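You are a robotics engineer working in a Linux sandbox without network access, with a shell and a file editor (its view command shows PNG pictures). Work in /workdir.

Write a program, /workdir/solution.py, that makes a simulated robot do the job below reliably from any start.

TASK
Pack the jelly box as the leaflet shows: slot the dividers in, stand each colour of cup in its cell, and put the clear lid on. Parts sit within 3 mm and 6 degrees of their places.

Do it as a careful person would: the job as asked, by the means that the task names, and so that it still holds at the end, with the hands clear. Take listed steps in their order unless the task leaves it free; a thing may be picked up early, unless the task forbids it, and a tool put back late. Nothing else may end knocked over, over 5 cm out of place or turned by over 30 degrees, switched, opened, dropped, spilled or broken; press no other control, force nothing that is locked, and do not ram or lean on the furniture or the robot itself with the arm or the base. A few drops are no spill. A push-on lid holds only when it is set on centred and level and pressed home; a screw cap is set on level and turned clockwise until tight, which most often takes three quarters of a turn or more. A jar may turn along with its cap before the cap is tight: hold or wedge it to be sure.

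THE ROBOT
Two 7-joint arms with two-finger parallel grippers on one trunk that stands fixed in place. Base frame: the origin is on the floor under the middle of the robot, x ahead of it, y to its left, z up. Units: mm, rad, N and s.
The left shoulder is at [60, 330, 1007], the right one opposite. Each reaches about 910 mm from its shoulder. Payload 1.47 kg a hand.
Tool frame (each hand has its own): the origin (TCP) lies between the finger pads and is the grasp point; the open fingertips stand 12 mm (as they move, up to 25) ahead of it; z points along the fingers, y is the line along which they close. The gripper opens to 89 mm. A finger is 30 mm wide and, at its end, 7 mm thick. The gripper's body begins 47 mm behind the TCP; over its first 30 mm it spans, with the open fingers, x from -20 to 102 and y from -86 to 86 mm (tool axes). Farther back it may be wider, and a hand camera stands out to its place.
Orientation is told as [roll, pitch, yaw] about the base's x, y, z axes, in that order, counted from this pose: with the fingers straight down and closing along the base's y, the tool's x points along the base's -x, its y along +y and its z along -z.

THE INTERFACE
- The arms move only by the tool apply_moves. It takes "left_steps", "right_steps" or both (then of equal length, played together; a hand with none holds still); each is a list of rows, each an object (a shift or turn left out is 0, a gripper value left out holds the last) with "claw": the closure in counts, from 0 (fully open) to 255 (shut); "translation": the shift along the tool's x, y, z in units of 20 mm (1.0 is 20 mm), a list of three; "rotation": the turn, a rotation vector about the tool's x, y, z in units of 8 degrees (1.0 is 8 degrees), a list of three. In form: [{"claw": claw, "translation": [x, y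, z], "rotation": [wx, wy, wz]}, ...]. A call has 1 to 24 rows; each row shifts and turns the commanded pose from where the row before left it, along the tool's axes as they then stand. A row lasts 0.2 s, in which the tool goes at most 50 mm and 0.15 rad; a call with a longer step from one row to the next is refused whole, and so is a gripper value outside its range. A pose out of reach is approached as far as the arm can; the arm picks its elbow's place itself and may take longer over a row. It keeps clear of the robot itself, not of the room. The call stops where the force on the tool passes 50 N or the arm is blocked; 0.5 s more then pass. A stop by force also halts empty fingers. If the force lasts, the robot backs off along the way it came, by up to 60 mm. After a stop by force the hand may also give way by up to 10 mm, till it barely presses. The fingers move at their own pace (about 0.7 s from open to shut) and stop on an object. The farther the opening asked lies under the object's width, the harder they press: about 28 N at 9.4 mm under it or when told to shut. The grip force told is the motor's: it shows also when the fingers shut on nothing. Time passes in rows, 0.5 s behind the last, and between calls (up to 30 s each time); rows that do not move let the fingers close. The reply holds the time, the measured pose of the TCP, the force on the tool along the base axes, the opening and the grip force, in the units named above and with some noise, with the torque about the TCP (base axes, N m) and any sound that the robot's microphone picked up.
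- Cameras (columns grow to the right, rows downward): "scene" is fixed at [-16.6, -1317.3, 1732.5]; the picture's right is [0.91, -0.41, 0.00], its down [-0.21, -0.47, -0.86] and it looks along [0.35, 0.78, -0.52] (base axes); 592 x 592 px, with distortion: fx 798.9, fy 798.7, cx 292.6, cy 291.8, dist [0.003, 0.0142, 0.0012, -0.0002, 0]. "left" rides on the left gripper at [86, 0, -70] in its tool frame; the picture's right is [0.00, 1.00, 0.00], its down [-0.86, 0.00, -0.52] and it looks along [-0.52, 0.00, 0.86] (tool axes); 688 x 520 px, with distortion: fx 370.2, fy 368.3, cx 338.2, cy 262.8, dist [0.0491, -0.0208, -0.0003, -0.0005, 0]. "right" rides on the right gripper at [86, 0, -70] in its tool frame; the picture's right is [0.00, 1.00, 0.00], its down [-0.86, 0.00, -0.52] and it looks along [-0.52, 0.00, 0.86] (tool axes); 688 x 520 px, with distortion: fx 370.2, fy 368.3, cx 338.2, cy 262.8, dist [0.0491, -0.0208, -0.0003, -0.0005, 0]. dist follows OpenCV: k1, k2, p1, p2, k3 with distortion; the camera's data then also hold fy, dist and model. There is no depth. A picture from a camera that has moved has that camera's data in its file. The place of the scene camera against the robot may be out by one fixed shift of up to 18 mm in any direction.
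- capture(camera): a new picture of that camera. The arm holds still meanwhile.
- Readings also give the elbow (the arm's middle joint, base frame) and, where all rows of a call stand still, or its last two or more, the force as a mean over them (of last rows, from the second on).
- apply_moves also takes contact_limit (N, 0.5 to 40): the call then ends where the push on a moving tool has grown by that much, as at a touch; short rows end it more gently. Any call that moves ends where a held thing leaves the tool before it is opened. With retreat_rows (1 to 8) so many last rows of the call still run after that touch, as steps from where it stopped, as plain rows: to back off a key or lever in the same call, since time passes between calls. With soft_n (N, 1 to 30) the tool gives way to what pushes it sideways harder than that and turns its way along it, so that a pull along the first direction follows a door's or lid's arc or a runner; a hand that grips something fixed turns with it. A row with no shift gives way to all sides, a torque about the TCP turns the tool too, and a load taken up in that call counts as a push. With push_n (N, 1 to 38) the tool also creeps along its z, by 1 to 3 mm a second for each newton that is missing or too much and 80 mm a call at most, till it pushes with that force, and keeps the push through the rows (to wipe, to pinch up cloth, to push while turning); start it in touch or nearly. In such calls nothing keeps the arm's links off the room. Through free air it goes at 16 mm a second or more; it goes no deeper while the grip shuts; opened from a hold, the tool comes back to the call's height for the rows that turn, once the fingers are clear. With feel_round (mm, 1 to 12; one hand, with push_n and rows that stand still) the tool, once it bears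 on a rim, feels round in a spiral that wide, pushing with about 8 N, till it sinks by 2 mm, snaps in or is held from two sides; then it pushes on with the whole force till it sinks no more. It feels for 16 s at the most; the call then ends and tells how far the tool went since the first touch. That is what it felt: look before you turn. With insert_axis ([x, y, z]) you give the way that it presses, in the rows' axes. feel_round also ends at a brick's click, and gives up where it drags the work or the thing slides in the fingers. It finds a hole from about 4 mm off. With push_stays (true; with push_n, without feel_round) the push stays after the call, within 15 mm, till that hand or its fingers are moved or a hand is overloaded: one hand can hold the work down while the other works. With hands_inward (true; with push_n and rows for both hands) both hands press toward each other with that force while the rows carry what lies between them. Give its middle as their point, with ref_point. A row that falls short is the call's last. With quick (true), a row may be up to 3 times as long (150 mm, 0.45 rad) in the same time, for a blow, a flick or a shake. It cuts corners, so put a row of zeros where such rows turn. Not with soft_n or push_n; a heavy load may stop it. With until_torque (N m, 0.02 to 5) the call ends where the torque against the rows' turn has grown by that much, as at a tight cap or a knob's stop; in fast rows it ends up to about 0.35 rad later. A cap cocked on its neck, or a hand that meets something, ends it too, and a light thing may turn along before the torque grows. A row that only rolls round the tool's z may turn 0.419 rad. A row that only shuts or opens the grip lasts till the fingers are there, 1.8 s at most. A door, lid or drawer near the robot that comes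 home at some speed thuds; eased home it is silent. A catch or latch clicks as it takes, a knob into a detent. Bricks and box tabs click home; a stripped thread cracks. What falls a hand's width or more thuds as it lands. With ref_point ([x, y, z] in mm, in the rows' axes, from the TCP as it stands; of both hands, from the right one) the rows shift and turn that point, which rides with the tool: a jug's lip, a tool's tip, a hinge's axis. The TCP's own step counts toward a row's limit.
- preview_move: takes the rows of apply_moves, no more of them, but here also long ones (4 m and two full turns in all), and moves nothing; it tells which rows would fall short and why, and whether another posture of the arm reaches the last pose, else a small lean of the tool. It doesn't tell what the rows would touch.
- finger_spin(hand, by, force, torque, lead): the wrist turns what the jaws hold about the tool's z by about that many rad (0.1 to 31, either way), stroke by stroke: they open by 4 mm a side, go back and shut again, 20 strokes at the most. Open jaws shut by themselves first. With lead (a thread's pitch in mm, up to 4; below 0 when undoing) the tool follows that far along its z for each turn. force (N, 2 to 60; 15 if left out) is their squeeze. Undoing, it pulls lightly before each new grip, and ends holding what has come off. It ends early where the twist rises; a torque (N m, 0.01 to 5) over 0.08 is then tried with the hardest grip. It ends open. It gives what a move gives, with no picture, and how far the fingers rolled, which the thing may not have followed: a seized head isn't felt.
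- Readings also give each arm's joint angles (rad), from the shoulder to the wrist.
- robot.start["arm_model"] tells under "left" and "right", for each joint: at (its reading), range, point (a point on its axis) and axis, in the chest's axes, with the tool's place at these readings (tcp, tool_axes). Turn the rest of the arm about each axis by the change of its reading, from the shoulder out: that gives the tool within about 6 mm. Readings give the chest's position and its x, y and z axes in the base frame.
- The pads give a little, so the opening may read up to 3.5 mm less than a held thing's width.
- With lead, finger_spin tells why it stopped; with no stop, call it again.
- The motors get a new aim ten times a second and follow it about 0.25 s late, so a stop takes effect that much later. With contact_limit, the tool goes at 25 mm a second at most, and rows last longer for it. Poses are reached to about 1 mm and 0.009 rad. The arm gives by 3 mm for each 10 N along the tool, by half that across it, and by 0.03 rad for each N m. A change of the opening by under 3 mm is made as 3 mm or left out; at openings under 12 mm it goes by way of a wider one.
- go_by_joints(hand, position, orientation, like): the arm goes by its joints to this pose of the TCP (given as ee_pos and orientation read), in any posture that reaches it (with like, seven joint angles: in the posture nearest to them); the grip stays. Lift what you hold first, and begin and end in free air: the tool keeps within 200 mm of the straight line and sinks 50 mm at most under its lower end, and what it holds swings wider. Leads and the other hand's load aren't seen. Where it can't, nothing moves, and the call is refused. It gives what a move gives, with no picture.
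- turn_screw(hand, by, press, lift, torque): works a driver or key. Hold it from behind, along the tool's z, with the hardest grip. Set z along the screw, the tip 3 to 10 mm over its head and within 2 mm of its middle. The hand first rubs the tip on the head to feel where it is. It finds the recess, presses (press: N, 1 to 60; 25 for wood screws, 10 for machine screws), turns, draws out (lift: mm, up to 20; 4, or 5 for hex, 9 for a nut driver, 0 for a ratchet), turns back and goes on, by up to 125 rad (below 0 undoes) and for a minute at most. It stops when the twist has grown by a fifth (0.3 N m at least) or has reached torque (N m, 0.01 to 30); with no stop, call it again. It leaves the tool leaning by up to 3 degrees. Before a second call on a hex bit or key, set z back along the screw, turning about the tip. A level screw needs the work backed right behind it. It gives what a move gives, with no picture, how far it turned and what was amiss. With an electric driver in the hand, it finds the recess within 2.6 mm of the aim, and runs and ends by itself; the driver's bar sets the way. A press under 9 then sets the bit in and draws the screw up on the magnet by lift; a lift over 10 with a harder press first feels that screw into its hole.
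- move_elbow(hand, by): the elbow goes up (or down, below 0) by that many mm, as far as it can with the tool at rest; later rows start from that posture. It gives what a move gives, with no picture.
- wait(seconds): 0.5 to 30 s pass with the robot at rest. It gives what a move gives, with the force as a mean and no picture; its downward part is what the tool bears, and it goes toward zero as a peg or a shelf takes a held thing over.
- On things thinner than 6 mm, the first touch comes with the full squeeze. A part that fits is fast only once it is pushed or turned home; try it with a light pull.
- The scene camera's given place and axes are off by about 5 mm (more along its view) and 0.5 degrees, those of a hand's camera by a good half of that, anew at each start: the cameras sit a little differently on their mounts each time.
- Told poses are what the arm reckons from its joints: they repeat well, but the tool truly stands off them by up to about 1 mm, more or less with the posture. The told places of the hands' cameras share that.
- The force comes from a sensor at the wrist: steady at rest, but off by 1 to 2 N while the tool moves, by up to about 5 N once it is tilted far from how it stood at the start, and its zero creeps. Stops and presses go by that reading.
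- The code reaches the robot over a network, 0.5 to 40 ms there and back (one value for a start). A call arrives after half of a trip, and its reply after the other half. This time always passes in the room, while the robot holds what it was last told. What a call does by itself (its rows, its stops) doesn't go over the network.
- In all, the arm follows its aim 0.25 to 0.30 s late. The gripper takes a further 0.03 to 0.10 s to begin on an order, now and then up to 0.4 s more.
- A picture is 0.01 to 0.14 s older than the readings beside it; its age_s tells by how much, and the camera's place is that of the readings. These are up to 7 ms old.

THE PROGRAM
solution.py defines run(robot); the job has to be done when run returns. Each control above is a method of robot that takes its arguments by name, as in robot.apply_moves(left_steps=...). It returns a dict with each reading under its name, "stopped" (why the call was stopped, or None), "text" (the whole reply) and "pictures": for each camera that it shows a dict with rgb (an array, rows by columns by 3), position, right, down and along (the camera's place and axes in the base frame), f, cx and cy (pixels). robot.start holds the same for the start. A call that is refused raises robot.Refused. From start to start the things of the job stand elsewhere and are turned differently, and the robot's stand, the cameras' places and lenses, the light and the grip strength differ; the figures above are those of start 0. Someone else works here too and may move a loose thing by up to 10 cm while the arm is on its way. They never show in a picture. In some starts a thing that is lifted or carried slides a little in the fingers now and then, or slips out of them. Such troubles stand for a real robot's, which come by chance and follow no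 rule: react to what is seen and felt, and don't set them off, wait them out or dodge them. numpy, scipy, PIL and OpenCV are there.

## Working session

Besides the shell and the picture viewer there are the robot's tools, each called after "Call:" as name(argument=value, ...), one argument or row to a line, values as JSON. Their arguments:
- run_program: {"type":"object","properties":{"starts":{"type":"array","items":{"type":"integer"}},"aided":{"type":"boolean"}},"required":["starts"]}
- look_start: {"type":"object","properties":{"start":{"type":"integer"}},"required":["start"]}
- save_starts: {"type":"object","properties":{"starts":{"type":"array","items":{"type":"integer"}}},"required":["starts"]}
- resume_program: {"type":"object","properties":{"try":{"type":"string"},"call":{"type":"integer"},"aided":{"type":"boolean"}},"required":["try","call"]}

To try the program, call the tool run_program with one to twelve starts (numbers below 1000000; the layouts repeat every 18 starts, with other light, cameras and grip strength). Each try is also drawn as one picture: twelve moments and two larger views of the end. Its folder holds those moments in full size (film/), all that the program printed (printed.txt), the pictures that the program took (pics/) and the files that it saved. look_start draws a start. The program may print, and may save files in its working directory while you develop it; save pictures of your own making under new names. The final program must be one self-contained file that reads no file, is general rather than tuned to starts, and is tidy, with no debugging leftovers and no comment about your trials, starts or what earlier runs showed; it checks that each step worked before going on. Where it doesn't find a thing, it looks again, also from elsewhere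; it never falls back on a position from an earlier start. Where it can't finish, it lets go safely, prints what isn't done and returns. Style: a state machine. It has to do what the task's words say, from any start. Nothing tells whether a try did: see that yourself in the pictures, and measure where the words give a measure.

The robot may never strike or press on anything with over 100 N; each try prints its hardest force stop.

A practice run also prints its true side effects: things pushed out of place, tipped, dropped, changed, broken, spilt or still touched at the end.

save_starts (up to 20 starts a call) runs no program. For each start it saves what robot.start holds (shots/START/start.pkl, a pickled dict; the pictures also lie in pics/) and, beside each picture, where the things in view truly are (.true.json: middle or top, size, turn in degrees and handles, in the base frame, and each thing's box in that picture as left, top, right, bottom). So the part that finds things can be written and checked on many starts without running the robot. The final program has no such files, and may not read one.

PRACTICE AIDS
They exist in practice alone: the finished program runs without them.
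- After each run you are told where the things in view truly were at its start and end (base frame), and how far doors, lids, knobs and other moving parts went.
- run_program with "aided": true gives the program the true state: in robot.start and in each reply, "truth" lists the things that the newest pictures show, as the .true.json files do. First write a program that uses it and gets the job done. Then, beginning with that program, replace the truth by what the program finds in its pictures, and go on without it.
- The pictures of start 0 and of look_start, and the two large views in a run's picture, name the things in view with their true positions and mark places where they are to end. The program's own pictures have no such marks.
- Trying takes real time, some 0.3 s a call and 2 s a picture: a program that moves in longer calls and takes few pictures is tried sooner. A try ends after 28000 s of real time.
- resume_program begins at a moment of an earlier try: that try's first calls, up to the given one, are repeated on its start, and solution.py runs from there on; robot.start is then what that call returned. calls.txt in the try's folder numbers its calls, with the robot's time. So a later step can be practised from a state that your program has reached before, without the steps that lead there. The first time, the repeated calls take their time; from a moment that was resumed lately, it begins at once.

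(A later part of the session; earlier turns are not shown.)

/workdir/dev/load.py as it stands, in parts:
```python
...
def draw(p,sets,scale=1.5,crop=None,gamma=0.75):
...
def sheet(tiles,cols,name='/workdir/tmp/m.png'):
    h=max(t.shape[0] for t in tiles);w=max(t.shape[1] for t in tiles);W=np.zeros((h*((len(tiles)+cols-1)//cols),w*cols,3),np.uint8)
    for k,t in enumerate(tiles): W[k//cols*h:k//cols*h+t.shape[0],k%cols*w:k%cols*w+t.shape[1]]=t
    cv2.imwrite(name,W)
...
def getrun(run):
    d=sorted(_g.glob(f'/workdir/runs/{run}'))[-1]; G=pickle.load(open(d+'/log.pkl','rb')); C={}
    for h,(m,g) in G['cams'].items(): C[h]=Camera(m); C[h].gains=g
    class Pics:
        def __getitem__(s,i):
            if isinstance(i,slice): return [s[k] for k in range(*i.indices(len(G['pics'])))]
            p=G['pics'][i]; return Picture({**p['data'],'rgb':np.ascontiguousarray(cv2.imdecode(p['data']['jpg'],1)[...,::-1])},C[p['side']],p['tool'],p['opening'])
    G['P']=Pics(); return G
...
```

Call:
run_program(
  starts=[4,5,10,11,13,15,16,17],
  aided=true,
)

```text
start 4: the program ran to its end; ended at 1782 s after 1317 calls; force stops 0; side effects: none; picture: runs/017_start4/film.png
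truly, at the start (base frame, mm): blue gift box base middle [676.0, 61.0, 784.0], turned -168.0 degrees; long divider middle [543.0, -183.0, 789.0], turned -89.0 degrees; short divider middle [578.0, -123.0, 789.0], turned -89.0 degrees; short divider middle [580.0, -243.0, 789.0], turned -89.0 degrees; short divider middle [615.0, -182.0, 789.0], turned -89.0 degrees; red jelly cup middle [631.0, 484.0, 777.0], turned 1.0 degrees; orange jelly cup middle [635.0, 314.0, 792.0], turned 158.0 degrees; green jelly cup middle [558.0, 489.0, 777.0], turned -84.0 degrees; purple jelly cup middle [507.0, 391.0, 792.0], turned -94.0 degrees; red jelly cup middle [515.0, 101.0, 792.0], turned 35.0 degrees; orange jelly cup middle [767.0, 401.0, 792.0], turned -17.0 degrees; green jelly cup middle [502.0, 175.0, 792.0], turned 81.0 degrees; purple jelly cup middle [725.0, 272.0, 792.0], turned 107.0 degrees; clear lid middle [722.0, -181.0, 808.0], turned -89.0 degrees; divider holder middle [579.0, -183.0, 777.0], turned -89.0 degrees; brown work board middle [645.0, 73.0, 764.0], turned -89.0 degrees
truly, at the end (base frame, mm): blue gift box base middle [684.0, 59.0, 784.0], turned -165.0 degrees; long divider middle [684.0, 59.0, 788.0], turned 15.0 degrees; short divider middle [733.0, 72.0, 788.0], turned -75.0 degrees; short divider middle [635.0, 47.0, 788.0], turned 105.0 degrees; short divider middle [684.0, 60.0, 788.0], turned -75.0 degrees; red jelly cup middle [618.0, 15.0, 796.0], turned -42.0 degrees; orange jelly cup middle [702.0, 89.0, 796.0], turned 98.0 degrees; green jelly cup middle [714.0, 41.0, 796.0], turned 67.0 degrees; purple jelly cup middle [605.0, 64.0, 796.0], turned -63.0 degrees; red jelly cup middle [750.0, 103.0, 796.0], turned 40.0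 degrees; orange jelly cup middle [666.0, 29.0, 796.0], turned -61.0 degrees; green jelly cup middle [652.0, 77.0, 796.0], turned -9.0 degrees; purple jelly cup middle [763.0, 53.0, 796.0], turned 122.0 degrees; clear lid middle [684.0, 59.0, 812.0], turned -165.0 degrees
setback: the short divider doesn't go in
setback: something is in the way of the short divider
setback: the fingers missed the red cup
setback: the green cup has slipped out of the fingers
setback: the green cup can't be set down as it is held
setback: the green cup can't be set down as it is held
The box is packed and the lid is on.

start 5: the program ran to its end; ended at 1179 s after 871 calls; force stops 0; side effects: none; picture: runs/017_start5/film.png
truly, at the start (base frame, mm): blue gift box base middle [675.0, 10.0, 784.0], turned -90.0 degrees; long divider middle [549.0, -245.0, 789.0], turned -90.0 degrees; short divider middle [585.0, -185.0, 789.0], turned -90.0 degrees; short divider middle [585.0, -305.0, 789.0], turned -90.0 degrees; short divider middle [621.0, -245.0, 789.0], turned -90.0 degrees; red jelly cup middle [709.0, 290.0, 792.0], turned -156.0 degrees; orange jelly cup middle [549.0, 421.0, 777.0], turned -6.0 degrees; green jelly cup middle [702.0, 372.0, 792.0], turned -98.0 degrees; purple jelly cup middle [567.0, 99.0, 792.0], turned -55.0 degrees; red jelly cup middle [782.0, 344.0, 792.0], turned -54.0 degrees; orange jelly cup middle [530.0, 321.0, 792.0], turned 108.0 degrees; green jelly cup middle [626.0, 365.0, 792.0], turned 69.0 degrees; purple jelly cup middle [561.0, 230.0, 792.0], turned -70.0 degrees; clear lid middle [728.0, -245.0, 808.0], turned -90.0 degrees; divider holder middle [585.0, -245.0, 777.0], turned -90.0 degrees; brown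 work board middle [655.0, 10.0, 764.0], turned -90.0 degrees
truly, at the end (base frame, mm): blue gift box base middle [677.0, 9.0, 784.0], turned -90.0 degrees; long divider middle [677.0, 9.0, 788.0], turned 90.0 degrees; short divider middle [676.0, 9.0, 788.0], turned 0.0 degrees; short divider middle [677.0, 60.0, 788.0], turned 180.0 degrees; short divider middle [677.0, -41.0, 788.0], turned 0.0 degrees; red jelly cup middle [652.0, 85.0, 796.0], turned 158.0 degrees; orange jelly cup middle [702.0, -16.0, 796.0], turned -94.0 degrees; green jelly cup middle [702.0, 35.0, 796.0], turned -128.0 degrees; purple jelly cup middle [651.0, -67.0, 796.0], turned -56.0 degrees; red jelly cup middle [701.0, -66.0, 796.0], turned -84.0 degrees; orange jelly cup middle [651.0, 34.0, 796.0], turned 18.0 degrees; green jelly cup middle [651.0, -16.0, 796.0], turned -8.0 degrees; purple jelly cup middle [702.0, 84.0, 796.0], turned -97.0 degrees; clear lid middle [676.0, 9.0, 812.0], turned -90.0 degrees
setback: the fingers missed the purple cup
The box is packed and the lid is on.

start 10: the program ran to its end; ended at 1337 s after 1020 calls; force stops 0; side effects: none; picture: runs/017_start10/film.png
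truly, at the start (base frame, mm): blue gift box base middle [509.0, 122.0, 784.0], turned -9.0 degrees; long divider middle [399.0, -145.0, 789.0], turned -90.0 degrees; short divider middle [435.0, -85.0, 789.0], turned -90.0 degrees; short divider middle [435.0, -205.0, 789.0], turned -90.0 degrees; short divider middle [471.0, -145.0, 789.0], turned -90.0 degrees; red jelly cup middle [483.0, 359.0, 792.0], turned -140.0 degrees; orange jelly cup middle [425.0, 504.0, 783.0], turned 85.0 degrees; green jelly cup middle [469.0, 268.0, 792.0], turned 98.0 degrees; purple jelly cup middle [519.0, 428.0, 792.0], turned -177.0 degrees; red jelly cup middle [553.0, 320.0, 792.0], turned 46.0 degrees; orange jelly cup middle [523.0, 530.0, 777.0], turned 168.0 degrees; green jelly cup middle [328.0, 395.0, 777.0], turned -91.0 degrees; purple jelly cup middle [368.0, 246.0, 792.0], turned 42.0 degrees; clear lid middle [578.0, -145.0, 808.0], turned -90.0 degrees; divider holder middle [435.0, -145.0, 777.0], turned -90.0 degrees; brown work board middle [505.0, 110.0, 764.0], turned -90.0 degrees
truly, at the end (base frame, mm): blue gift box base middle [510.0, 120.0, 784.0], turned -9.0 degrees; long divider middle [511.0, 120.0, 788.0], turned 171.0 degrees; short divider middle [560.0, 113.0, 788.0], turned -99.0 degrees; short divider middle [461.0, 128.0, 788.0], turned -99.0 degrees; short divider middle [511.0, 121.0, 788.0], turned -99.0 degrees; red jelly cup middle [589.0, 134.0, 796.0], turned -133.0 degrees; orange jelly cup middle [482.0, 100.0, 796.0], turned 1.0 degrees; green jelly cup middle [531.0, 92.0, 796.0], turned 14.0 degrees; purple jelly cup middle [439.0, 156.0, 796.0], turned -174.0 degrees; red jelly cup middle [432.0, 106.0, 796.0], turned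 -37.0 degrees; orange jelly cup middle [539.0, 141.0, 796.0], turned 72.0 degrees; green jelly cup middle [490.0, 149.0, 796.0], turned 137.0 degrees; purple jelly cup middle [582.0, 84.0, 796.0], turned 49.0 degrees; clear lid middle [511.0, 121.0, 812.0], turned -9.0 degrees
setback: the long divider has slipped out of the fingers
The box is packed and the lid is on.

start 11: the program ran to its end; ended at 1057 s after 780 calls; force stops 0; side effects: none; picture: runs/017_start11/film.png
truly, at the start (base frame, mm): blue gift box base middle [522.0, 18.0, 784.0], turned -91.0 degrees; long divider middle [392.0, -234.0, 789.0], turned -91.0 degrees; short divider middle [429.0, -175.0, 789.0], turned -91.0 degrees; short divider middle [427.0, -295.0, 789.0], turned -91.0 degrees; short divider middle [464.0, -235.0, 789.0], turned -91.0 degrees; red jelly cup middle [484.0, 257.0, 792.0], turned -3.0 degrees; orange jelly cup middle [379.0, -70.0, 792.0], turned 23.0 degrees; green jelly cup middle [463.0, 430.0, 777.0], turned -8.0 degrees; purple jelly cup middle [600.0, 389.0, 792.0], turned -104.0 degrees; red jelly cup middle [399.0, 91.0, 792.0], turned -70.0 degrees; orange jelly cup middle [401.0, 319.0, 792.0], turned -6.0 degrees; green jelly cup middle [327.0, 261.0, 777.0], turned -89.0 degrees; purple jelly cup middle [594.0, 260.0, 792.0], turned -51.0 degrees; clear lid middle [571.0, -237.0, 808.0], turned -91.0 degrees; divider holder middle [428.0, -235.0, 777.0], turned -91.0 degrees; brown work board middle [502.0, 19.0, 764.0], turned -91.0 degrees
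truly, at the end (base frame, mm): blue gift box base middle [523.0, 19.0, 784.0], turned -91.0 degrees; long divider middle [523.0, 19.0, 788.0], turned -91.0 degrees; short divider middle [524.0, 18.0, 788.0], turned -2.0 degrees; short divider middle [522.0, -31.0, 788.0], turned -2.0 degrees; short divider middle [525.0, 69.0, 788.0], turned -2.0 degrees; red jelly cup middle [500.0, 95.0, 796.0], turned -94.0 degrees; orange jelly cup middle [500.0, 44.0, 796.0], turned 22.0 degrees; green jelly cup middle [498.0, -6.0, 796.0], turned -147.0 degrees; purple jelly cup middle [551.0, 93.0, 796.0], turned -135.0 degrees; red jelly cup middle [547.0, -58.0, 796.0], turned -71.0 degrees; orange jelly cup middle [548.0, -7.0, 796.0], turned -53.0 degrees; purple jelly cup middle [497.0, -57.0, 796.0], turned -97.0 degrees; clear lid middle [524.0, 19.0, 812.0], turned -91.0 degrees; divider holder middle [427.0, -235.0, 777.0], turned -92.0 degrees
The box is packed and the lid is on.

start 13: the program ran to its end; ended at 1237 s after 936 calls; force stops 0; side effects: none; picture: runs/017_start13/film.png
truly, at the start (base frame, mm): blue gift box base middle [575.0, 10.0, 784.0], turned -90.0 degrees; long divider middle [449.0, -245.0, 789.0], turned -90.0 degrees; short divider middle [485.0, -185.0, 789.0], turned -90.0 degrees; short divider middle [485.0, -305.0, 789.0], turned -90.0 degrees; short divider middle [521.0, -245.0, 789.0], turned -90.0 degrees; red jelly cup middle [374.0, 164.0, 777.0], turned 98.0 degrees; orange jelly cup middle [606.0, 186.0, 792.0], turned -87.0 degrees; green jelly cup middle [633.0, 343.0, 792.0], turned 96.0 degrees; purple jelly cup middle [668.0, 279.0, 792.0], turned 90.0 degrees; red jelly cup middle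 [433.0, -21.0, 792.0], turned 34.0 degrees; orange jelly cup middle [438.0, 302.0, 792.0], turned 113.0 degrees; green jelly cup middle [621.0, 431.0, 777.0], turned -154.0 degrees; purple jelly cup middle [673.0, 210.0, 792.0], turned -82.0 degrees; clear lid middle [646.0, -272.0, 808.0], turned 91.0 degrees; divider holder middle [485.0, -245.0, 777.0], turned -90.0 degrees; brown work board middle [555.0, 10.0, 764.0], turned -90.0 degrees
truly, at the end (base frame, mm): blue gift box base middle [576.0, 11.0, 784.0], turned -90.0 degrees; long divider middle [576.0, 11.0, 788.0], turned -90.0 degrees; short divider middle [576.0, 62.0, 788.0], turned 0.0 degrees; short divider middle [576.0, 11.0, 788.0], turned 0.0 degrees; short divider middle [576.0, -39.0, 788.0], turned 0.0 degrees; red jelly cup middle [601.0, -65.0, 796.0], turned -170.0 degrees; orange jelly cup middle [551.0, 35.0, 796.0], turned -176.0 degrees; green jelly cup middle [551.0, -16.0, 796.0], turned 141.0 degrees; purple jelly cup middle [601.0, 86.0, 796.0], turned 91.0 degrees; red jelly cup middle [551.0, 86.0, 796.0], turned 124.0 degrees; orange jelly cup middle [601.0, -15.0, 796.0], turned 113.0 degrees; green jelly cup middle [601.0, 36.0, 796.0], turned 168.0 degrees; purple jelly cup middle [550.0, -65.0, 796.0], turned -157.0 degrees; clear lid middle [576.0, 11.0, 812.0], turned 90.0 degrees; divider holder middle [485.0, -245.0, 777.0], turned -90.0 degrees
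truly, parts that move: upper blank right front tab turns from 90 (shut) to 0 (open) degrees: -0 at the start, -0 to -0 on the way, -0 at the end
setback: the fingers missed the purple cup
The box is packed and the lid is on.

start 15: the program ran to its end; ended at 1242 s after 952 calls; force stops 0; side effects: none; picture: runs/017_start15/film.png
truly, at the start (base frame, mm): blue gift box base middle [629.0, 69.0, 784.0], turned -90.0 degrees; long divider middle [503.0, -186.0, 789.0], turned -90.0 degrees; short divider middle [539.0, -126.0, 789.0], turned -90.0 degrees; short divider middle [540.0, -246.0, 789.0], turned -90.0 degrees; short divider middle [575.0, -186.0, 789.0], turned -90.0 degrees; red jelly cup middle [537.0, 485.0, 777.0], turned 148.0 degrees; orange jelly cup middle [419.0, 52.0, 777.0], turned -65.0 degrees; green jelly cup middle [577.0, 267.0, 792.0], turned 130.0 degrees; purple jelly cup middle [600.0, 373.0, 792.0], turned -177.0 degrees; red jelly cup middle [701.0, 433.0, 792.0], turned -63.0 degrees; orange jelly cup middle [721.0, 246.0, 792.0], turned 161.0 degrees; green jelly cup middle [475.0, 381.0, 792.0], turned 61.0 degrees; purple jelly cup middle [432.0, 298.0, 777.0], turned -63.0 degrees; clear lid middle [682.0, -186.0, 808.0], turned -90.0 degrees; divider holder middle [539.0, -186.0, 777.0], turned -90.0 degrees; brown work board middle [609.0, 69.0, 764.0], turned -90.0 degrees
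truly, at the end (base frame, mm): blue gift box base middle [560.0, 126.0, 784.0], turned -90.0 degrees; long divider middle [560.0, 126.0, 788.0], turned 90.0 degrees; short divider middle [559.0, 76.0, 788.0], turned 0.0 degrees; short divider middle [559.0, 126.0, 788.0], turned -1.0 degrees; short divider middle [560.0, 177.0, 788.0], turned 0.0 degrees; red jelly cup middle [584.0, 50.0, 796.0], turned 145.0 degrees; orange jelly cup middle [585.0, 101.0, 796.0], turned 33.0 degrees; green jelly cup middle [534.0, 101.0, 796.0], turned 40.0 degrees; purple jelly cup middle [534.0, 50.0, 796.0], turned 108.0 degrees; red jelly cup middle [536.0, 202.0, 796.0], turned -4.0 degrees; orange jelly cup middle [534.0, 152.0, 796.0], turned 175.0 degrees; green jelly cup middle [585.0, 151.0, 796.0], turned 61.0 degrees; purple jelly cup middle [585.0, 201.0, 796.0], turned 33.0 degrees; clear lid middle [559.0, 126.0, 812.0], turned -91.0 degrees
setback: the pictures of the box don't agree
The box is packed and the lid is on.

start 16: the program ran to its end; ended at 1072 s after 786 calls; force stops 0; side effects: none; picture: runs/017_start16/film.png
truly, at the start (base frame, mm): blue gift box base middle [625.0, -40.0, 784.0], turned -90.0 degrees; long divider middle [499.0, -295.0, 789.0], turned -90.0 degrees; short divider middle [535.0, -235.0, 789.0], turned -90.0 degrees; short divider middle [535.0, -355.0, 789.0], turned -90.0 degrees; short divider middle [571.0, -295.0, 789.0], turned -90.0 degrees; red jelly cup middle [514.0, 11.0, 792.0], turned 25.0 degrees; orange jelly cup middle [476.0, 278.0, 792.0], turned 84.0 degrees; green jelly cup middle [513.0, 379.0, 777.0], turned 8.0 degrees; purple jelly cup middle [482.0, 209.0, 792.0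], turned 176.0 degrees; red jelly cup middle [547.0, 209.0, 792.0], turned 134.0 degrees; orange jelly cup middle [567.0, 123.0, 792.0], turned -22.0 degrees; green jelly cup middle [705.0, 213.0, 792.0], turned 49.0 degrees; purple jelly cup middle [629.0, 378.0, 777.0], turned -174.0 degrees; clear lid middle [678.0, -295.0, 808.0], turned -90.0 degrees; divider holder middle [535.0, -295.0, 777.0], turned -90.0 degrees; brown work board middle [605.0, -40.0, 764.0], turned -90.0 degrees
truly, at the end (base frame, mm): blue gift box base middle [626.0, -40.0, 784.0], turned -90.0 degrees; long divider middle [626.0, -40.0, 788.0], turned -90.0 degrees; short divider middle [626.0, -91.0, 788.0], turned 0.0 degrees; short divider middle [626.0, -40.0, 788.0], turned 0.0 degrees; short divider middle [627.0, 10.0, 788.0], turned 0.0 degrees; red jelly cup middle [601.0, 35.0, 796.0], turned 84.0 degrees; orange jelly cup middle [651.0, -66.0, 796.0], turned 39.0 degrees; green jelly cup middle [652.0, -16.0, 796.0], turned 82.0 degrees; purple jelly cup middle [601.0, -115.0, 796.0], turned 170.0 degrees; red jelly cup middle [651.0, -116.0, 796.0], turned 119.0 degrees; orange jelly cup middle [600.0, -14.0, 796.0], turned 67.0 degrees; green jelly cup middle [601.0, -66.0, 796.0], turned 109.0 degrees; purple jelly cup middle [652.0, 34.0, 796.0], turned 63.0 degrees; clear lid middle [626.0, -40.0, 812.0], turned -90.0 degrees; divider holder middle [536.0, -295.0, 777.0], turned -90.0 degrees
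The box is packed and the lid is on.

start 17: the program ran to its end; ended at 985 s after 754 calls; force stops 0; side effects: none; picture: runs/017_start17/film.png
truly, at the start (base frame, mm): blue gift box base middle [675.0, 60.0, 784.0], turned -90.0 degrees; long divider middle [549.0, -195.0, 789.0], turned -90.0 degrees; short divider middle [585.0, -135.0, 789.0], turned -90.0 degrees; short divider middle [585.0, -255.0, 789.0], turned -90.0 degrees; short divider middle [621.0, -195.0, 789.0], turned -90.0 degrees; red jelly cup middle [553.0, 479.0, 777.0], turned 174.0 degrees; orange jelly cup middle [578.0, 71.0, 792.0], turned -93.0 degrees; green jelly cup middle [530.0, 262.0, 792.0], turned 64.0 degrees; purple jelly cup middle [513.0, 101.0, 792.0], turned 57.0 degrees; red jelly cup middle [777.0, 383.0, 792.0], turned 157.0 degrees; orange jelly cup middle [559.0, 187.0, 792.0], turned 70.0 degrees; green jelly cup middle [689.0, 389.0, 792.0], turned -166.0 degrees; purple jelly cup middle [633.0, 227.0, 792.0], turned -98.0 degrees; clear lid middle [728.0, -195.0, 808.0], turned -90.0 degrees; divider holder middle [585.0, -195.0, 777.0], turned -90.0 degrees
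truly, at the end (base frame, mm): blue gift box base middle [676.0, 59.0, 784.0], turned -90.0 degrees; long divider middle [676.0, 59.0, 788.0], turned 89.0 degrees; short divider middle [676.0, 109.0, 788.0], turned 0.0 degrees; short divider middle [676.0, 60.0, 788.0], turned -1.0 degrees; short divider middle [675.0, 8.0, 788.0], turned -1.0 degrees; red jelly cup middle [700.0, -16.0, 796.0], turned 79.0 degrees; orange jelly cup middle [651.0, 84.0, 796.0], turned -3.0 degrees; green jelly cup middle [651.0, 35.0, 796.0], turned -11.0 degrees; purple jelly cup middle [651.0, -17.0, 796.0], turned 57.0 degrees; red jelly cup middle [651.0, 135.0, 796.0], turned 96.0 degrees; orange jelly cup middle [701.0, 34.0, 796.0], turned 115.0 degrees; green jelly cup middle [701.0, 85.0, 796.0], turned -122.0 degrees; purple jelly cup middle [702.0, 134.0, 796.0], turned -53.0 degrees; clear lid middle [676.0, 60.0, 812.0], turned -90.0 degrees
The box is packed and the lid is on.
```

```bash
cd /workdir; ls runs/017_start4 runs/017_start4/film | head -30; python3 dev/brief.py 017 2>&1 | cut -c1-210 | head -70
```

```text
runs/017_start4:
calls.txt
film
film.png
log.pkl
log.txt
pics
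printed.txt
solution.py

runs/017_start4/film:
00_0s.png
01_46s.png
02_97s.png
03_142s.png
04_263s.png
05_406s.png
06_621s.png
07_809s.png
08_1009s.png
09_1180s.png
10_1456s.png
11_1782s.png
# 017_start10 1333 == finish p182 cpu131
157 world 13 []
208 lond r c0/12 o2 DIP(0.00,22.20)
  !! lift 210 SETBACK the long divider has slipped out of the fingers
284 world 13 []
330 lond l c0/11 o2 d-0 seat[-0.9, 0.2, -1.3]
400 shod l c0/10 o2 d-0 seat[-0.3, 0.1, -0.9]
458 shod l c0/12 o2 d-2 seat[-0.4, 0.4, -0.4]
519 shod l c0/12 o2 d-0 seat[0.2, 0.7, -0.3]
591 purc l c0/11 o36 d-1 seat[-0.1, 0.4, -1.6]
645 grec l c0/11 o36 d-1 seat[0.6, -0.2, -1.4]
699 orac l c0/10 o36 d-1 seat[-0.5, -0.4, -1.7]
756 redc l c0/10 o36 d-1 seat[-0.2, 0.6, -1.3]
811 redc l c0/11 o36 d-1 seat[0.3, 0.1, -1.6]
863 purc l c0/11 o36 d-1 seat[0.0, 0.8, -1.4]
926 orac l c40/55 o36 d-0
970 orac l c0/15 o36 d-1 seat[-1.0, 0.3, -1.2]
1031 grec l c60/71 o36 d-0
1084 grec l c40/52 o36 d1
1129 grec l c0/15 o36 HERR[-1.5, 2.5, -3.7] HERR[-1.8, 2.3, -3.4] d-4 seat[-2.4, 3.4, -1.0]
1180 grec l c36/51 o36 slid[-0.0, -0.1, -2.3]0.0 HERR[-0.0, -0.3, -3.0] slid[6.0, -0.0, -2.1]-15.2 HERR[-4.8, -3.4, -5.0] slid[-4.0, -0.0, 0.2]11.0 HERR[0.4, -0.4, -6.0] slid[3.9, 0.0, 0.2]-10.6 HERR[-4.4, -2.9
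1238 grec l c0/19 o36 d-1 seat[-0.4, -0.3, -0.6] CHECK_CONTENTS ERR(che pur  p174 [2.3, 0.9, -5.9])
1300 lidl r c0/7 o40 d-1 seat[-0.4, -0.3, -1.6]
# 017_start11 1049 == finish p137 cpu85
164 world 13 []
 ERR(gra lon  p40 [0.3, 0.8, 2.6])
213 lond r c0/7 o2 HERR[0.2, 0.7, 3.7] HERR[-0.3, 0.6, 4.1] d4 seat[-1.0, 0.2, 1.4]
270 shod r c0/9 o2 d1 seat[-0.7, -0.7, 1.8]
333 shod r c0/9 o2 d2 seat[-0.9, -0.3, 1.8]
394 shod r c0/9 o2 HERR[-0.8, 1.7, 2.9] HERR[-0.2, 1.7, 2.6] d3 seat[-0.3, -0.6, 1.2]
458 purc l c0/13 o36 d0 seat[-1.0, -0.6, -1.0]
510 orac l c0/15 o36 d-0 seat[-1.2, -0.8, -0.1]
564 redc l c0/15 o36 d0 seat[-0.0, 0.5, -0.7]
627 grec l c40/52 o36 d0
671 grec l c0/14 o36 d0 seat[0.2, -0.0, -0.3]
723 redc l c0/13 o36 d0 seat[-1.0, 0.2, -0.9]
778 orac l c0/17 o36 d-0 seat[0.1, 0.1, -0.3]
835 purc l c0/16 o36 d-0 seat[-0.5, -0.3, -0.5]
904 grec r c45/75 o36 d1
952 grec r c0/17 o36 d1 seat[-0.0, 0.2, 1.0] CHECK_CONTENTS
1013 lidl r c0/7 o40 d2 seat[-0.3, -0.1, 0.2]
# 017_start13 1229 == finish p172 cpu129
156 world 13 []
209 lond r c0/9 o2 d-2 seat[0.4, 0.4, -1.4]
272 shod r c0/12 o2 d-1 seat[0.0, -0.4, -0.1]
331 shod r c0/10 o2 d0 seat[0.1, -0.6, -0.1]
392 shod r c0/14 o2 d-2 seat[-0.2, -0.7, -0.0]
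463 purc l c0/12 o29
  !! grasp 466 SETBACK the fingers missed the purple cup
544 world 13 []
599 purc l c0/10 o36 d0 seat[-0.6, 0.6, -1.1]
652 grec l c0/11 o36 d-0 seat[-1.8, -0.5, -0.3]
705 orac l c0/11 o36 d-1 seat[0.3, 0.1, -0.6]
757 redc l c0/11 o36 d-0 seat[0.6, -0.9, -0.4]
810 orac l c0/12 o36 d-0 seat[0.2, -0.2, -0.5]
868 purc l c0/18 o36 d-0 seat[-0.3, 0.2, -0.5]
923 grec l c40/52 o36 d-0
968 grec l c0/15 o36 d0 seat[1.1, 0.1, -0.2]
1027 redc l c40/53 o36 d-1
1070 redc l c0/14 o36 HERR[2.5, 0.5, 1.2] d0 seat[0.2, 0.6, -0.0] CHECK_CONTENTS ERR(ins box  p157 [2.6, 0.5, 0.3])
1131 grec l c0/30 o36 d-0 seat[-0.7, -0.0, -0.1] CHECK_CONTENTS
1197 lidl r c0/6 o40 d-1 seat[-0.1, -0.3, -1.6]
# 017_start15 1238 == finish p176 cpu114
  !! calibrate_cameras 152 SETBACK the pictures of the box don't agree
301 world 13 []
351 lond r c0/13 o2 slid[2.3, 0.0, -0.0]0.0 d-1 seat[-0.2, -0.0, -0.6] ERR(gra sho  p83 [-0.6, 2.6, -2.8])
416 shod r c0/24 o2 slid[2.5, 0.0, 0.2]-0.5 HERR[0.6, 0.3, -2.6] HERR[0.3, 0.8, -2.9] d-3 seat[-0.3, -0.3, 0.7]
476 shod r c0/14 o2 slid[2.1, -0.0, -0.0]0.0 d-2 seat[1.1, 0.4, -1.1]
536 shod r c0/12 o2 d-1 seat[0.1, 0.3, -0.1]
604 purc l c0/11 o36 d-0 seat[-1.0, 0.0, -0.9]
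```

```bash
cd /workdir && python3 dev/brief.py 017 2>&1 | cut -c1-260 | sed -n '70,200p' | grep -v "^[0-9]* [a-z]* [lr] c[0-9/]* o[0-9]* d-\?[0-2]\( seat\[[^]]*\]\)\?$"; grep -n "" runs/017_start4/log.txt | awk -F: '$1>30' | grep -v "leg \|== " | cut -c1-170 | head -75
```

```text
1135 redc l c0/13 o36 d-1 seat[-0.7, 0.0, -1.1] CHECK_CONTENTS
# 017_start16 1064 == finish p137 cpu102
156 world 13 []
398 shod r c0/13 o2 HERR[1.0, 0.1, 2.6] HERR[0.6, 0.3, 2.7] d2 seat[0.5, 0.0, -0.3]
851 purc l c0/12 o36 slid[0.0, -0.0, -2.2]0.0 d-0 seat[-1.1, 0.2, 0.0]
965 grec l c0/19 o36 d-0 seat[-0.3, -0.2, -0.6] CHECK_CONTENTS
# 017_start17 981 == finish p134 cpu87
151 world 13 []
 ERR(ins lon  p39 [0.4, -1.6, -3.4]) ERR(gra lon  p40 [0.5, -1.7, -3.8])
198 lond r c10/34 o2 HERR[0.2, 0.8, -4.4] HERR[0.2, 0.8, -3.6] d-3 ERR(ver lon  p44 [-0.1, 0.6, -2.6]) seat[1.5, -0.3, -1.9]
276 shod l c0/12 o2 d-0 seat[-0.8, 0.3, 0.4] ERR(ins sho  p53 [-0.2, 0.4, -3.3]) ERR(gra sho  p54 [-0.0, 0.3, -2.7])
343 shod r c10/27 o2 HERR[0.9, 0.2, -3.0] HERR[0.9, -0.5, -3.0] d-2 seat[0.0, -0.2, -0.7]
403 shod r c0/13 o2 d-1 seat[0.7, 0.7, -1.6] ERR(ins pur  p67 [0.1, -0.2, -2.6]) ERR(ins pur  p67 [0.1, -0.2, -2.6])
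515 grec l c0/10 o36 slid[0.0, 0.2, -7.8]0.0 d0 seat[-0.2, -0.7, -0.5]
875 redc l c12/23 o36 d5 seat[-0.5, 0.5, -0.7] CHECK_CONTENTS ERR(che pur  p126 [-1.3, -0.2, -2.6]) ERR(che ora  p126 [-1.3, -0.1, -2.6])
949 lidl r c10/26 o40 d-1 ERR(ver lid  p133 [0.7, 0.4, -2.6]) seat[1.7, 0.2, -1.8]
# 017_start4 1777 == finish p216 cpu202
157 world 13 []
341 shod l c20/38 o2 d10 slid[-2.2, -0.0, 0.0]0.0 HERR[-0.3, 1.7, 11.4] ERR(ali box  p57 [1.2, -4.8, 0.8]) HERR[0.1, 1.7, 10.8] ERR(ali box  p58 [1.9, -3.9, 0.8]) d22 HERR[0.9, 1.9, 8.3] HERR[-0.4, 1.6, 7.8] d18 HERR[0.4, 2.5, 4.2] d18 HERR[0.0, 2.8, 3.1] d18 
  !! set_down 521 SETBACK the short divider doesn't go in
 d26
  !! set_down 540 SETBACK something is in the way of the short divider
 d13
734 purc l c0/11 o36 slid[0.0, -0.0, -4.3]0.0 d-0 seat[0.2, -0.2, -0.6]
894 redc l c12/23 o30
  !! grasp 896 SETBACK the fingers missed the red cup
978 world 13 []
1248 grec l c12/42 o36 DIP(31.40,0.10)
  !! carry 1254 SETBACK the green cup has slipped out of the fingers
1350 world 13 []
1462 grec l c12/43 o36
  !! carry 1466 SETBACK the green cup can't be set down as it is held
 d0
1507 grec l c12/42 o36
  !! carry 1510 SETBACK the green cup can't be set down as it is held
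 d-0
1551 grec l c12/43 o36 d-0 seat[-0.6, 0.1, -1.0] ERR(ins red  p197 [0.8, 0.9, 2.6])
1619 redc l c40/52 o36 d3
1663 redc l c0/14 o36 d-0 seat[0.9, 0.2, -0.8] CHECK_CONTENTS
# 017_start5 1171 == finish p159 cpu111
159 world 13 []
 ERR(gra lon  p40 [0.4, -0.3, 2.8])
208 lond r c0/13 o2 HERR[0.1, -0.7, 2.7] HERR[0.2, -0.8, 3.1] d1 seat[-0.1, -0.2, 0.5]
695 redc l c12/40 o36 HERR[-1.2, -2.3, 1.5] d0 seat[0.2, 0.6, -1.1]
803 purc l c0/19 o29
  !! grasp 806 SETBACK the fingers missed the purple cup
886 world 13 []
935 purc l c0/19 o36 d-0 seat[0.2, -0.6, -0.5] ERR(ins ora  p141 [0.4, -3.4, 1.8])
1046 orac l c12/31 o36 d-1 seat[-0.0, 0.0, -0.7] CHECK_CONTENTS ERR(che pur  p151 [-1.4, -3.0, -1.0])
1124 lidl r c10/19 o40 HERR[0.5, 0.7, 2.4] HERR[0.3, 0.4, 3.2] d3 seat[-1.2, 0.0, -2.6]
31:221 held long divider p42 [30] [30] moved [-0.2 -0.   0.2] [-0.   0.5  0. ] err[0.7 0.3 1.6] tilt 0/1 yaw-0.3
32:221 fit box p42 [128] [196] moved [-0.6 -0.6  0. ] [0.  0.  0.1] err[ 0.6 -0.5  0.8] tilt 0/0 yaw0.0
41:238 down 0.20 [0.1 0.4] [   0.2    0.3    3.1   80.  -340.     0. ]
44:250 fit box p44 [252] [298] moved [0.6 0.  0. ] [ 0.   0.  -0.2] err[1.1 0.7 0.8] tilt 0/0 yaw-0.2
45:250 fit box p44 [146] [201] moved [-0.2 -0.   0. ] [ 0.  0. -0.] err[0.9 0.6 0.8] tilt 0/0 yaw-0.2
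46:250 fit long divider p44 [100  79] [112  92] moved [-0.6  0.4 -0.8] [-0.   0.5 -0.2] err[1.2 0.2 0. ] tilt 1/0 yaw-0.2
47:250 seat long divider [ 0.3 -0.4 -0.8] [0.  0.5]
50:268 fit short divider p46 [60 54] [60 54] moved [0.7 0.8 1. ] [ 0.  -0.2  0.2] err[0.7 0.3 1.3] tilt 0/0 yaw0.2
51:268 seat short divider [-159.4  184.     1.4] [10.6  0.2]
53:270 fit short divider p47 [58 54 60] [60 54 60] moved [-0.4  0.1 -0.2] [ 0. -0.  0.] err[ 0.7 -0.   1.1] tilt 0/0 yaw0.2
54:281 grip short divider left cost 10 20 [ 0.1 -0.  -0.1] 2.20 21.30 
57:287 held short divider p48 [30] [30] moved [-0.1 -0.  -0. ] [0. 0. 0.] err[ 0.5 -0.3  1. ] tilt 0/0 yaw0.0
58:287 fit box p48 [228] [247] moved [-0.4 -0.4  0. ] [ 0.  0. -0.] err[0.6 0.1 0.8] tilt 0/0 yaw-0.2
60:290 held short divider p49 [30] [30] moved [-0. -0. -0.] [0. 0. 0.] err[0.9 0.8 1.5] tilt 0/1 yaw0.0
61:290 fit box p49 [184] [249] moved [-0.   0.4  0. ] [ 0.  0. -0.] err[0.5 0.5 0.8] tilt 0/0 yaw-0.3
70:308 down 0.50 [0.5 0.3] [ -0.4  -0.3   3.6 100.   60.    0. ]
73:318 fit box p51 [109] [158] moved [0.  0.2 0. ] [ 0.  0. -0.] err[0.4 0.7 0.8] tilt 0/0 yaw-0.3
74:318 fit box p51 [250] [270] moved [ 0.3 -0.5  0. ] [0.  0.  0.2] err[0.8 0.3 0.8] tilt 0/0 yaw-0.1
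75:318 fit short divider p51 [59 59] [60 60] moved [-0.2  1.  -0.7] [-0.   0.   0.2] err[0.8 0.1 0.1] tilt 0/0 yaw-0.1
76:318 seat short divider [ 0.3 -0.7 -0.7] [0. 0.]
79:328 fit short divider p53 [54 54] [60 60] moved [ 0.4  0.3 -1.6] [-0.   0.   0.1] err[ 1.1 -0.4 -0.7] tilt 0/0 yaw0.2
80:328 seat short divider [-277.5  156.1   -0.5] [10.7  0. ]
82:330 fit short divider p54 [54 54 54] [60 60 60] moved [-0.   0.  -0.1] [-0. -0. -0.] err[ 1.1 -0.4 -0.8] tilt 0/0 yaw0.2
83:341 grip short divider left cost 20 38 [-0.2  0.1 -0.4] 2.20 22.00 
86:348 held short divider p55 [30] [30] moved [ 0.2  0.  -0. ] [0. 0. 0.] err[ 0.7 -0.6 -1.3] tilt 0/0 yaw-0.3
87:348 fit box p55 [199] [255] moved [-0.   0.4  0. ] [ 0.  0. -0.] err[0.7 0.6 0.8] tilt 0/0 yaw-0.2
89:350 held short divider p56 [30] [30] moved [-0.1 -0.  -0. ] [0. 0. 0.] err[ 0.4  0.4 -1. ] tilt 0/0 yaw0.1
90:350 fit box p56 [192] [258] moved [0.3 0.3 0. ] [0. 0. 0.] err[0.9 1.  0.8] tilt 0/0 yaw-0.1
99:363 down 10.10 [1.  0.2] [ -0.7   0.7   6.9 100.  -50.   30. ]
100:363 caught at [ 5.5 39.  -0. ] nudge [-0.1 -1.   0. ]
102:366 held short divider p57 [30] [30] moved [-2.2 -0.   0. ] [0. 0. 0.] err[-0.3  1.7 11.4] tilt 0/1 yaw-0.5
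103:366 fit box p57 [110] [258] moved [3.  2.7 0. ] [0.  0.  1.1] err[ 1.2 -4.8  0.8] tilt 0/0 yaw0.0
104:369 held short divider p58 [30] [30] moved [-0. -0. -0.] [0. 0. 0.] err[ 0.1  1.7 10.8] tilt 0/1 yaw0.1
105:369 fit box p58 [111] [258] moved [0.8 0.7 0. ] [0.  0.  0.1] err[ 1.9 -3.9  0.8] tilt 0/0 yaw0.1
112:387 down 22.10 [0.5 0.3] [ -0.4   0.4   2.4 -80.  -50.   40. ]
113:387 caught at [ 22.1 -13.9   0. ] nudge [-1.  -0.5  0. ]
115:390 held short divider p59 [30] [30] moved [ 0.9 -0.  -0. ] [0. 0. 0.] err[0.9 1.9 8.3] tilt 0/5 yaw0.0
116:390 fit box p59 [188] [261] moved [ 1.7 -4.2  0. ] [0.  0.  1.6] err[0.5 0.3 0.8] tilt 0/0 yaw-0.3
117:392 held short divider p60 [30] [30] moved [-0.1 -0.  -0. ] [0. 0. 0.] err[-0.4  1.6  7.8] tilt 0/4 yaw-0.2
118:392 fit box p60 [201] [258] moved [ 0.3 -0.1  0. ] [ 0.  0. -0.] err[0.9 0.3 0.8] tilt 0/0 yaw-0.3
126:404 down 18.30 [-0.3  0. ] [   0.1    0.7    2.  -100.    20.   -10. ]
127:404 caught at [-19.4 -38.2   0. ] nudge [-0.5  0.4  0. ]
129:407 held short divider p61 [30] [30] moved [ 0.5  0.  -0. ] [0. 0. 0.] err[0.4 2.5 4.2] tilt 0/12 yaw-0.2
130:407 fit box p61 [206] [262] moved [-0.6 -1.9  0. ] [0.  0.  0.6] err[0.8 0.3 0.8] tilt 0/0 yaw0.2
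138:422 down 18.50 [0.1 0.3] [ -0.1   0.3   2.4 -90.   70.  -30. ]
139:422 caught at [-34.9 -15.5   0. ] nudge [0.4 0.8 0. ]
141:426 held short divider p62 [30] [30] moved [ 0.1  0.  -0. ] [0. 0. 0.] err[0.  2.8 3.1] tilt 0/13 yaw0.2
142:426 fit box p62 [200] [258] moved [-0.8 -0.2  0. ] [ 0.  0. -0.] err[ 1.  -0.1  0.8] tilt 0/0 yaw0.2
150:437 down 18.20 [ 0.7 -0.1] [ -0.1  -0.1   2.7   0.  -10.   10. ]
151:437 caught at [-2.2 29.2  0. ] nudge [ 0.5 -0.2  0. ]
153:440 held short divider p63 [30] [30] moved [ 0.1  0.  -0. ] [0. 0. 0.] err[0.3 2.6 3.3] tilt 0/13 yaw0.2
154:440 fit box p63 [204] [261] moved [ 0.2 -0.   0. ] [0. 0. 0.] err[ 0.2 -0.1  0.8] tilt 0/0 yaw0.2
162:451 down 18.20 [0.5 0.2] [  0.3   0.2   2.7 -40.   60.  -30. ]
163:451 caught at [-34.9   9.7   0. ] nudge [ 1.4 -0.4  0. ]
165:454 held short divider p64 [30] [30] moved [-0.  0. -0.] [0. 0. 0.] err[0.1 2.8 3.4] tilt 0/13 yaw0.5
166:454 fit box p64 [187] [257] moved [-0.1 -0.2  0. ] [0.  0.  0.1] err[0.2 0.7 0.8] tilt 0/0 yaw0.3
174:466 down 18.30 [-0.3  0.2] [  -0.4    0.8    2.2 -150.   -60.    10. ]
175:466 caught at [ 27.5 -56.3   0. ] nudge [1.  0.5 0. ]
177:469 held short divider p65 [30] [30] moved [ 0.1  0.  -0. ] [0. 0. 0.] err[-0.2  2.6  2.9] tilt 0/13 yaw0.4
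178:469 fit box p65 [205] [262] moved [ 0.3 -0.2  0. ] [ 0.  0. -0.] err[0.5 0.5 0.8] tilt 0/0 yaw0.3
186:480 down 18.10 [-0.   0.1] [   0.     1.     3.1 -180.    40.   -20. ]
187:480 caught at [-20.1 -44.5   0. ] nudge [1.4 1.4 0. ]
189:483 held short divider p66 [30] [30] moved [-0.  0. -0.] [0. 0. 0.] err[0.7 2.5 2.6] tilt 0/13 yaw0.4
190:483 fit box p66 [204] [259] moved [0.1 0.3 0. ] [0. 0. 0.] err[ 0.6 -0.1  0.8] tilt 0/0 yaw0.3
191:486 held short divider p67 [30] [30] moved [-0.2  0.  -0. ] [0. 0. 0.] err[1.1 3.3 3. ] tilt 0/14 yaw0.4
192:486 fit box p67 [205] [260] moved [ 0.1  0.9 -0. ] [ 0.   0.  -0.1] err[0.4 0.7 0.8] tilt 0/0 yaw0.3
200:501 down 17.60 [0.1 0.6] [  0.   -0.2   1.9 -10.  -10.   10. ]
201:501 caught at [-2.2 27.1  0. ] nudge [1.5 0.4 0. ]
203:504 held short divider p68 [30] [30] moved [ 0.5  0.  -0. ] [0. 0. 0.] err[0.9 2.3 2.4] tilt 0/13 yaw0.0
204:504 fit box p68 [201] [260] moved [ 0.6 -0.3 -0. ] [0.  0.  0.1] err[1.1 0.6 0.8] tilt 0/0 yaw0.4
212:520 down 17.60 [0.5 0.1] [ -0.2   0.3   2.7 -90.    0.  -20. ]
213:520 caught at [ -4.6 -10.    0. ] nudge [1.9 1.3 0. ]
214:521 SETBACK the short divider doesn't go in
222:538 down 25.70 [-0.1 -0.2] [  0.4  -0.2   1.9 -50.   50.    0. ]
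223:540 SETBACK something is in the way of the short divider
```

```bash
cd /workdir && cat > tmp/v2.py <<'E'
exec(open('/workdir/dev/load.py').read())
G=getrun('017_start4')
for t,side,state,asked,op,sq,load,pose,w,st in G['reads']:
    if 350<t<367: print(round(t,1),state,op,pose[:3,3],w,st or '')
tiles=[]
for i in (56,57,59,61):
    p=G['P'][i]; tiles.append(draw(p,[],1.3,(120,60,620,440))); print([ (t['name'][:5],t['centre'],t['yaw'],t['tilt']) for t in G['pics'][i]['truth'] if 'divider' in t['name'] or 'base' in t['name']])
sheet(tiles,2)
E
python3 tmp/v2.py | cut -c1-330
```

```text
350.3 align 2.2 [654.3  93.9 855. ] [ -0.6   0.3   0.2 -30.  -70.   30. ] 
351.5 set_down 2.2 [654.3  93.9 855. ] [ -0.5   0.2   0.3 -10.  -60.   30. ] 
353.9 set_down 2.2 [671.   89.2 854.6] [  -0.8    0.     0.2   10.  -110.    50. ] 
355.1 set_down 2.2 [671.7  90.6 849.5] [  -0.7    0.2    0.   -20.  -100.    50. ] 
356.2 set_down 2.2 [670.7  89.1 845.6] [  -0.8    0.1    0.2    0.  -100.    40. ] 
357.4 set_down 2.2 [670.5  89.  842.1] [  -0.9   -0.3   -0.5   20.  -140.    60. ] 
358.6 set_down 2.2 [670.6  90.  837.3] [ -0.5  -0.8  -0.1  30.  -80.   40. ] 
359.5 set_down 2.2 [671.7  90.4 834.1] [ -0.5  -0.1   0.2  30.  -60.   40. ] 
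360.9 set_down 2.2 [671.7  90.  827.7] [ -2.1   1.1   6.5  60.  -80.   70. ] 
361.7 set_down 2.2 [671.8  90.  827.7] [ -1.3   1.2   7.4  70.  -70.   50. ] 
362.8 set_down 2.2 [671.8  89.9 827.7] [  -1.2    0.9    7.2   90.  -110.    60. ] 
364.6 set_down 2.2 [670.8  89.  848.7] [  -0.7   -0.3   -0.4   40.  -100.    40. ] 
365.8 align 2.2 [684.7 100.9 854.6] [  -0.8   -0.2   -0.2   10.  -100.    40. ] 
366.5 align 2.2 [684.3 100.4 854.2] [ -0.7  -0.3  -0.4  20.  -90.   40. ] 
[('blue ', [676.0, 60.0, 784.0], -168.0, 0), ('long ', [676.0, 60.0, 788.0], 12.0, 0), ('short', [726.0, 71.0, 788.0], -78.0, 0), ('short', [660.0, 65.0, 827.0], -78.0, 0), ('short', [615.0, -182.0, 789.0], -89.0, 0)]
[('blue ', [678.0, 69.0, 784.0], -167.0, 0), ('long ', [677.0, 68.0, 788.0], 13.0, 1), ('short', [727.0, 80.0, 788.0], -77.0, 0), ('short', [690.0, 72.0, 814.0], -78.0, 1), ('short', [615.0, -182.0, 789.0], -89.0, 0)]
[('blue ', [682.0, 61.0, 784.0], -165.0, 0), ('long ', [682.0, 62.0, 788.0], 15.0, 0), ('short', [731.0, 74.0, 788.0], -75.0, 0), ('short', [692.0, 72.0, 818.0], -77.0, 5), ('short', [615.0, -182.0, 789.0], -89.0, 0)]
[('blue ', [682.0, 59.0, 784.0], -165.0, 0), ('long ', [682.0, 59.0, 788.0], 15.0, 0), ('short', [731.0, 72.0, 788.0], -75.0, 0), ('short', [695.0, 69.0, 822.0], -75.0, 12), ('short', [615.0, -182.0, 789.0], -89.0, 0)]
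```

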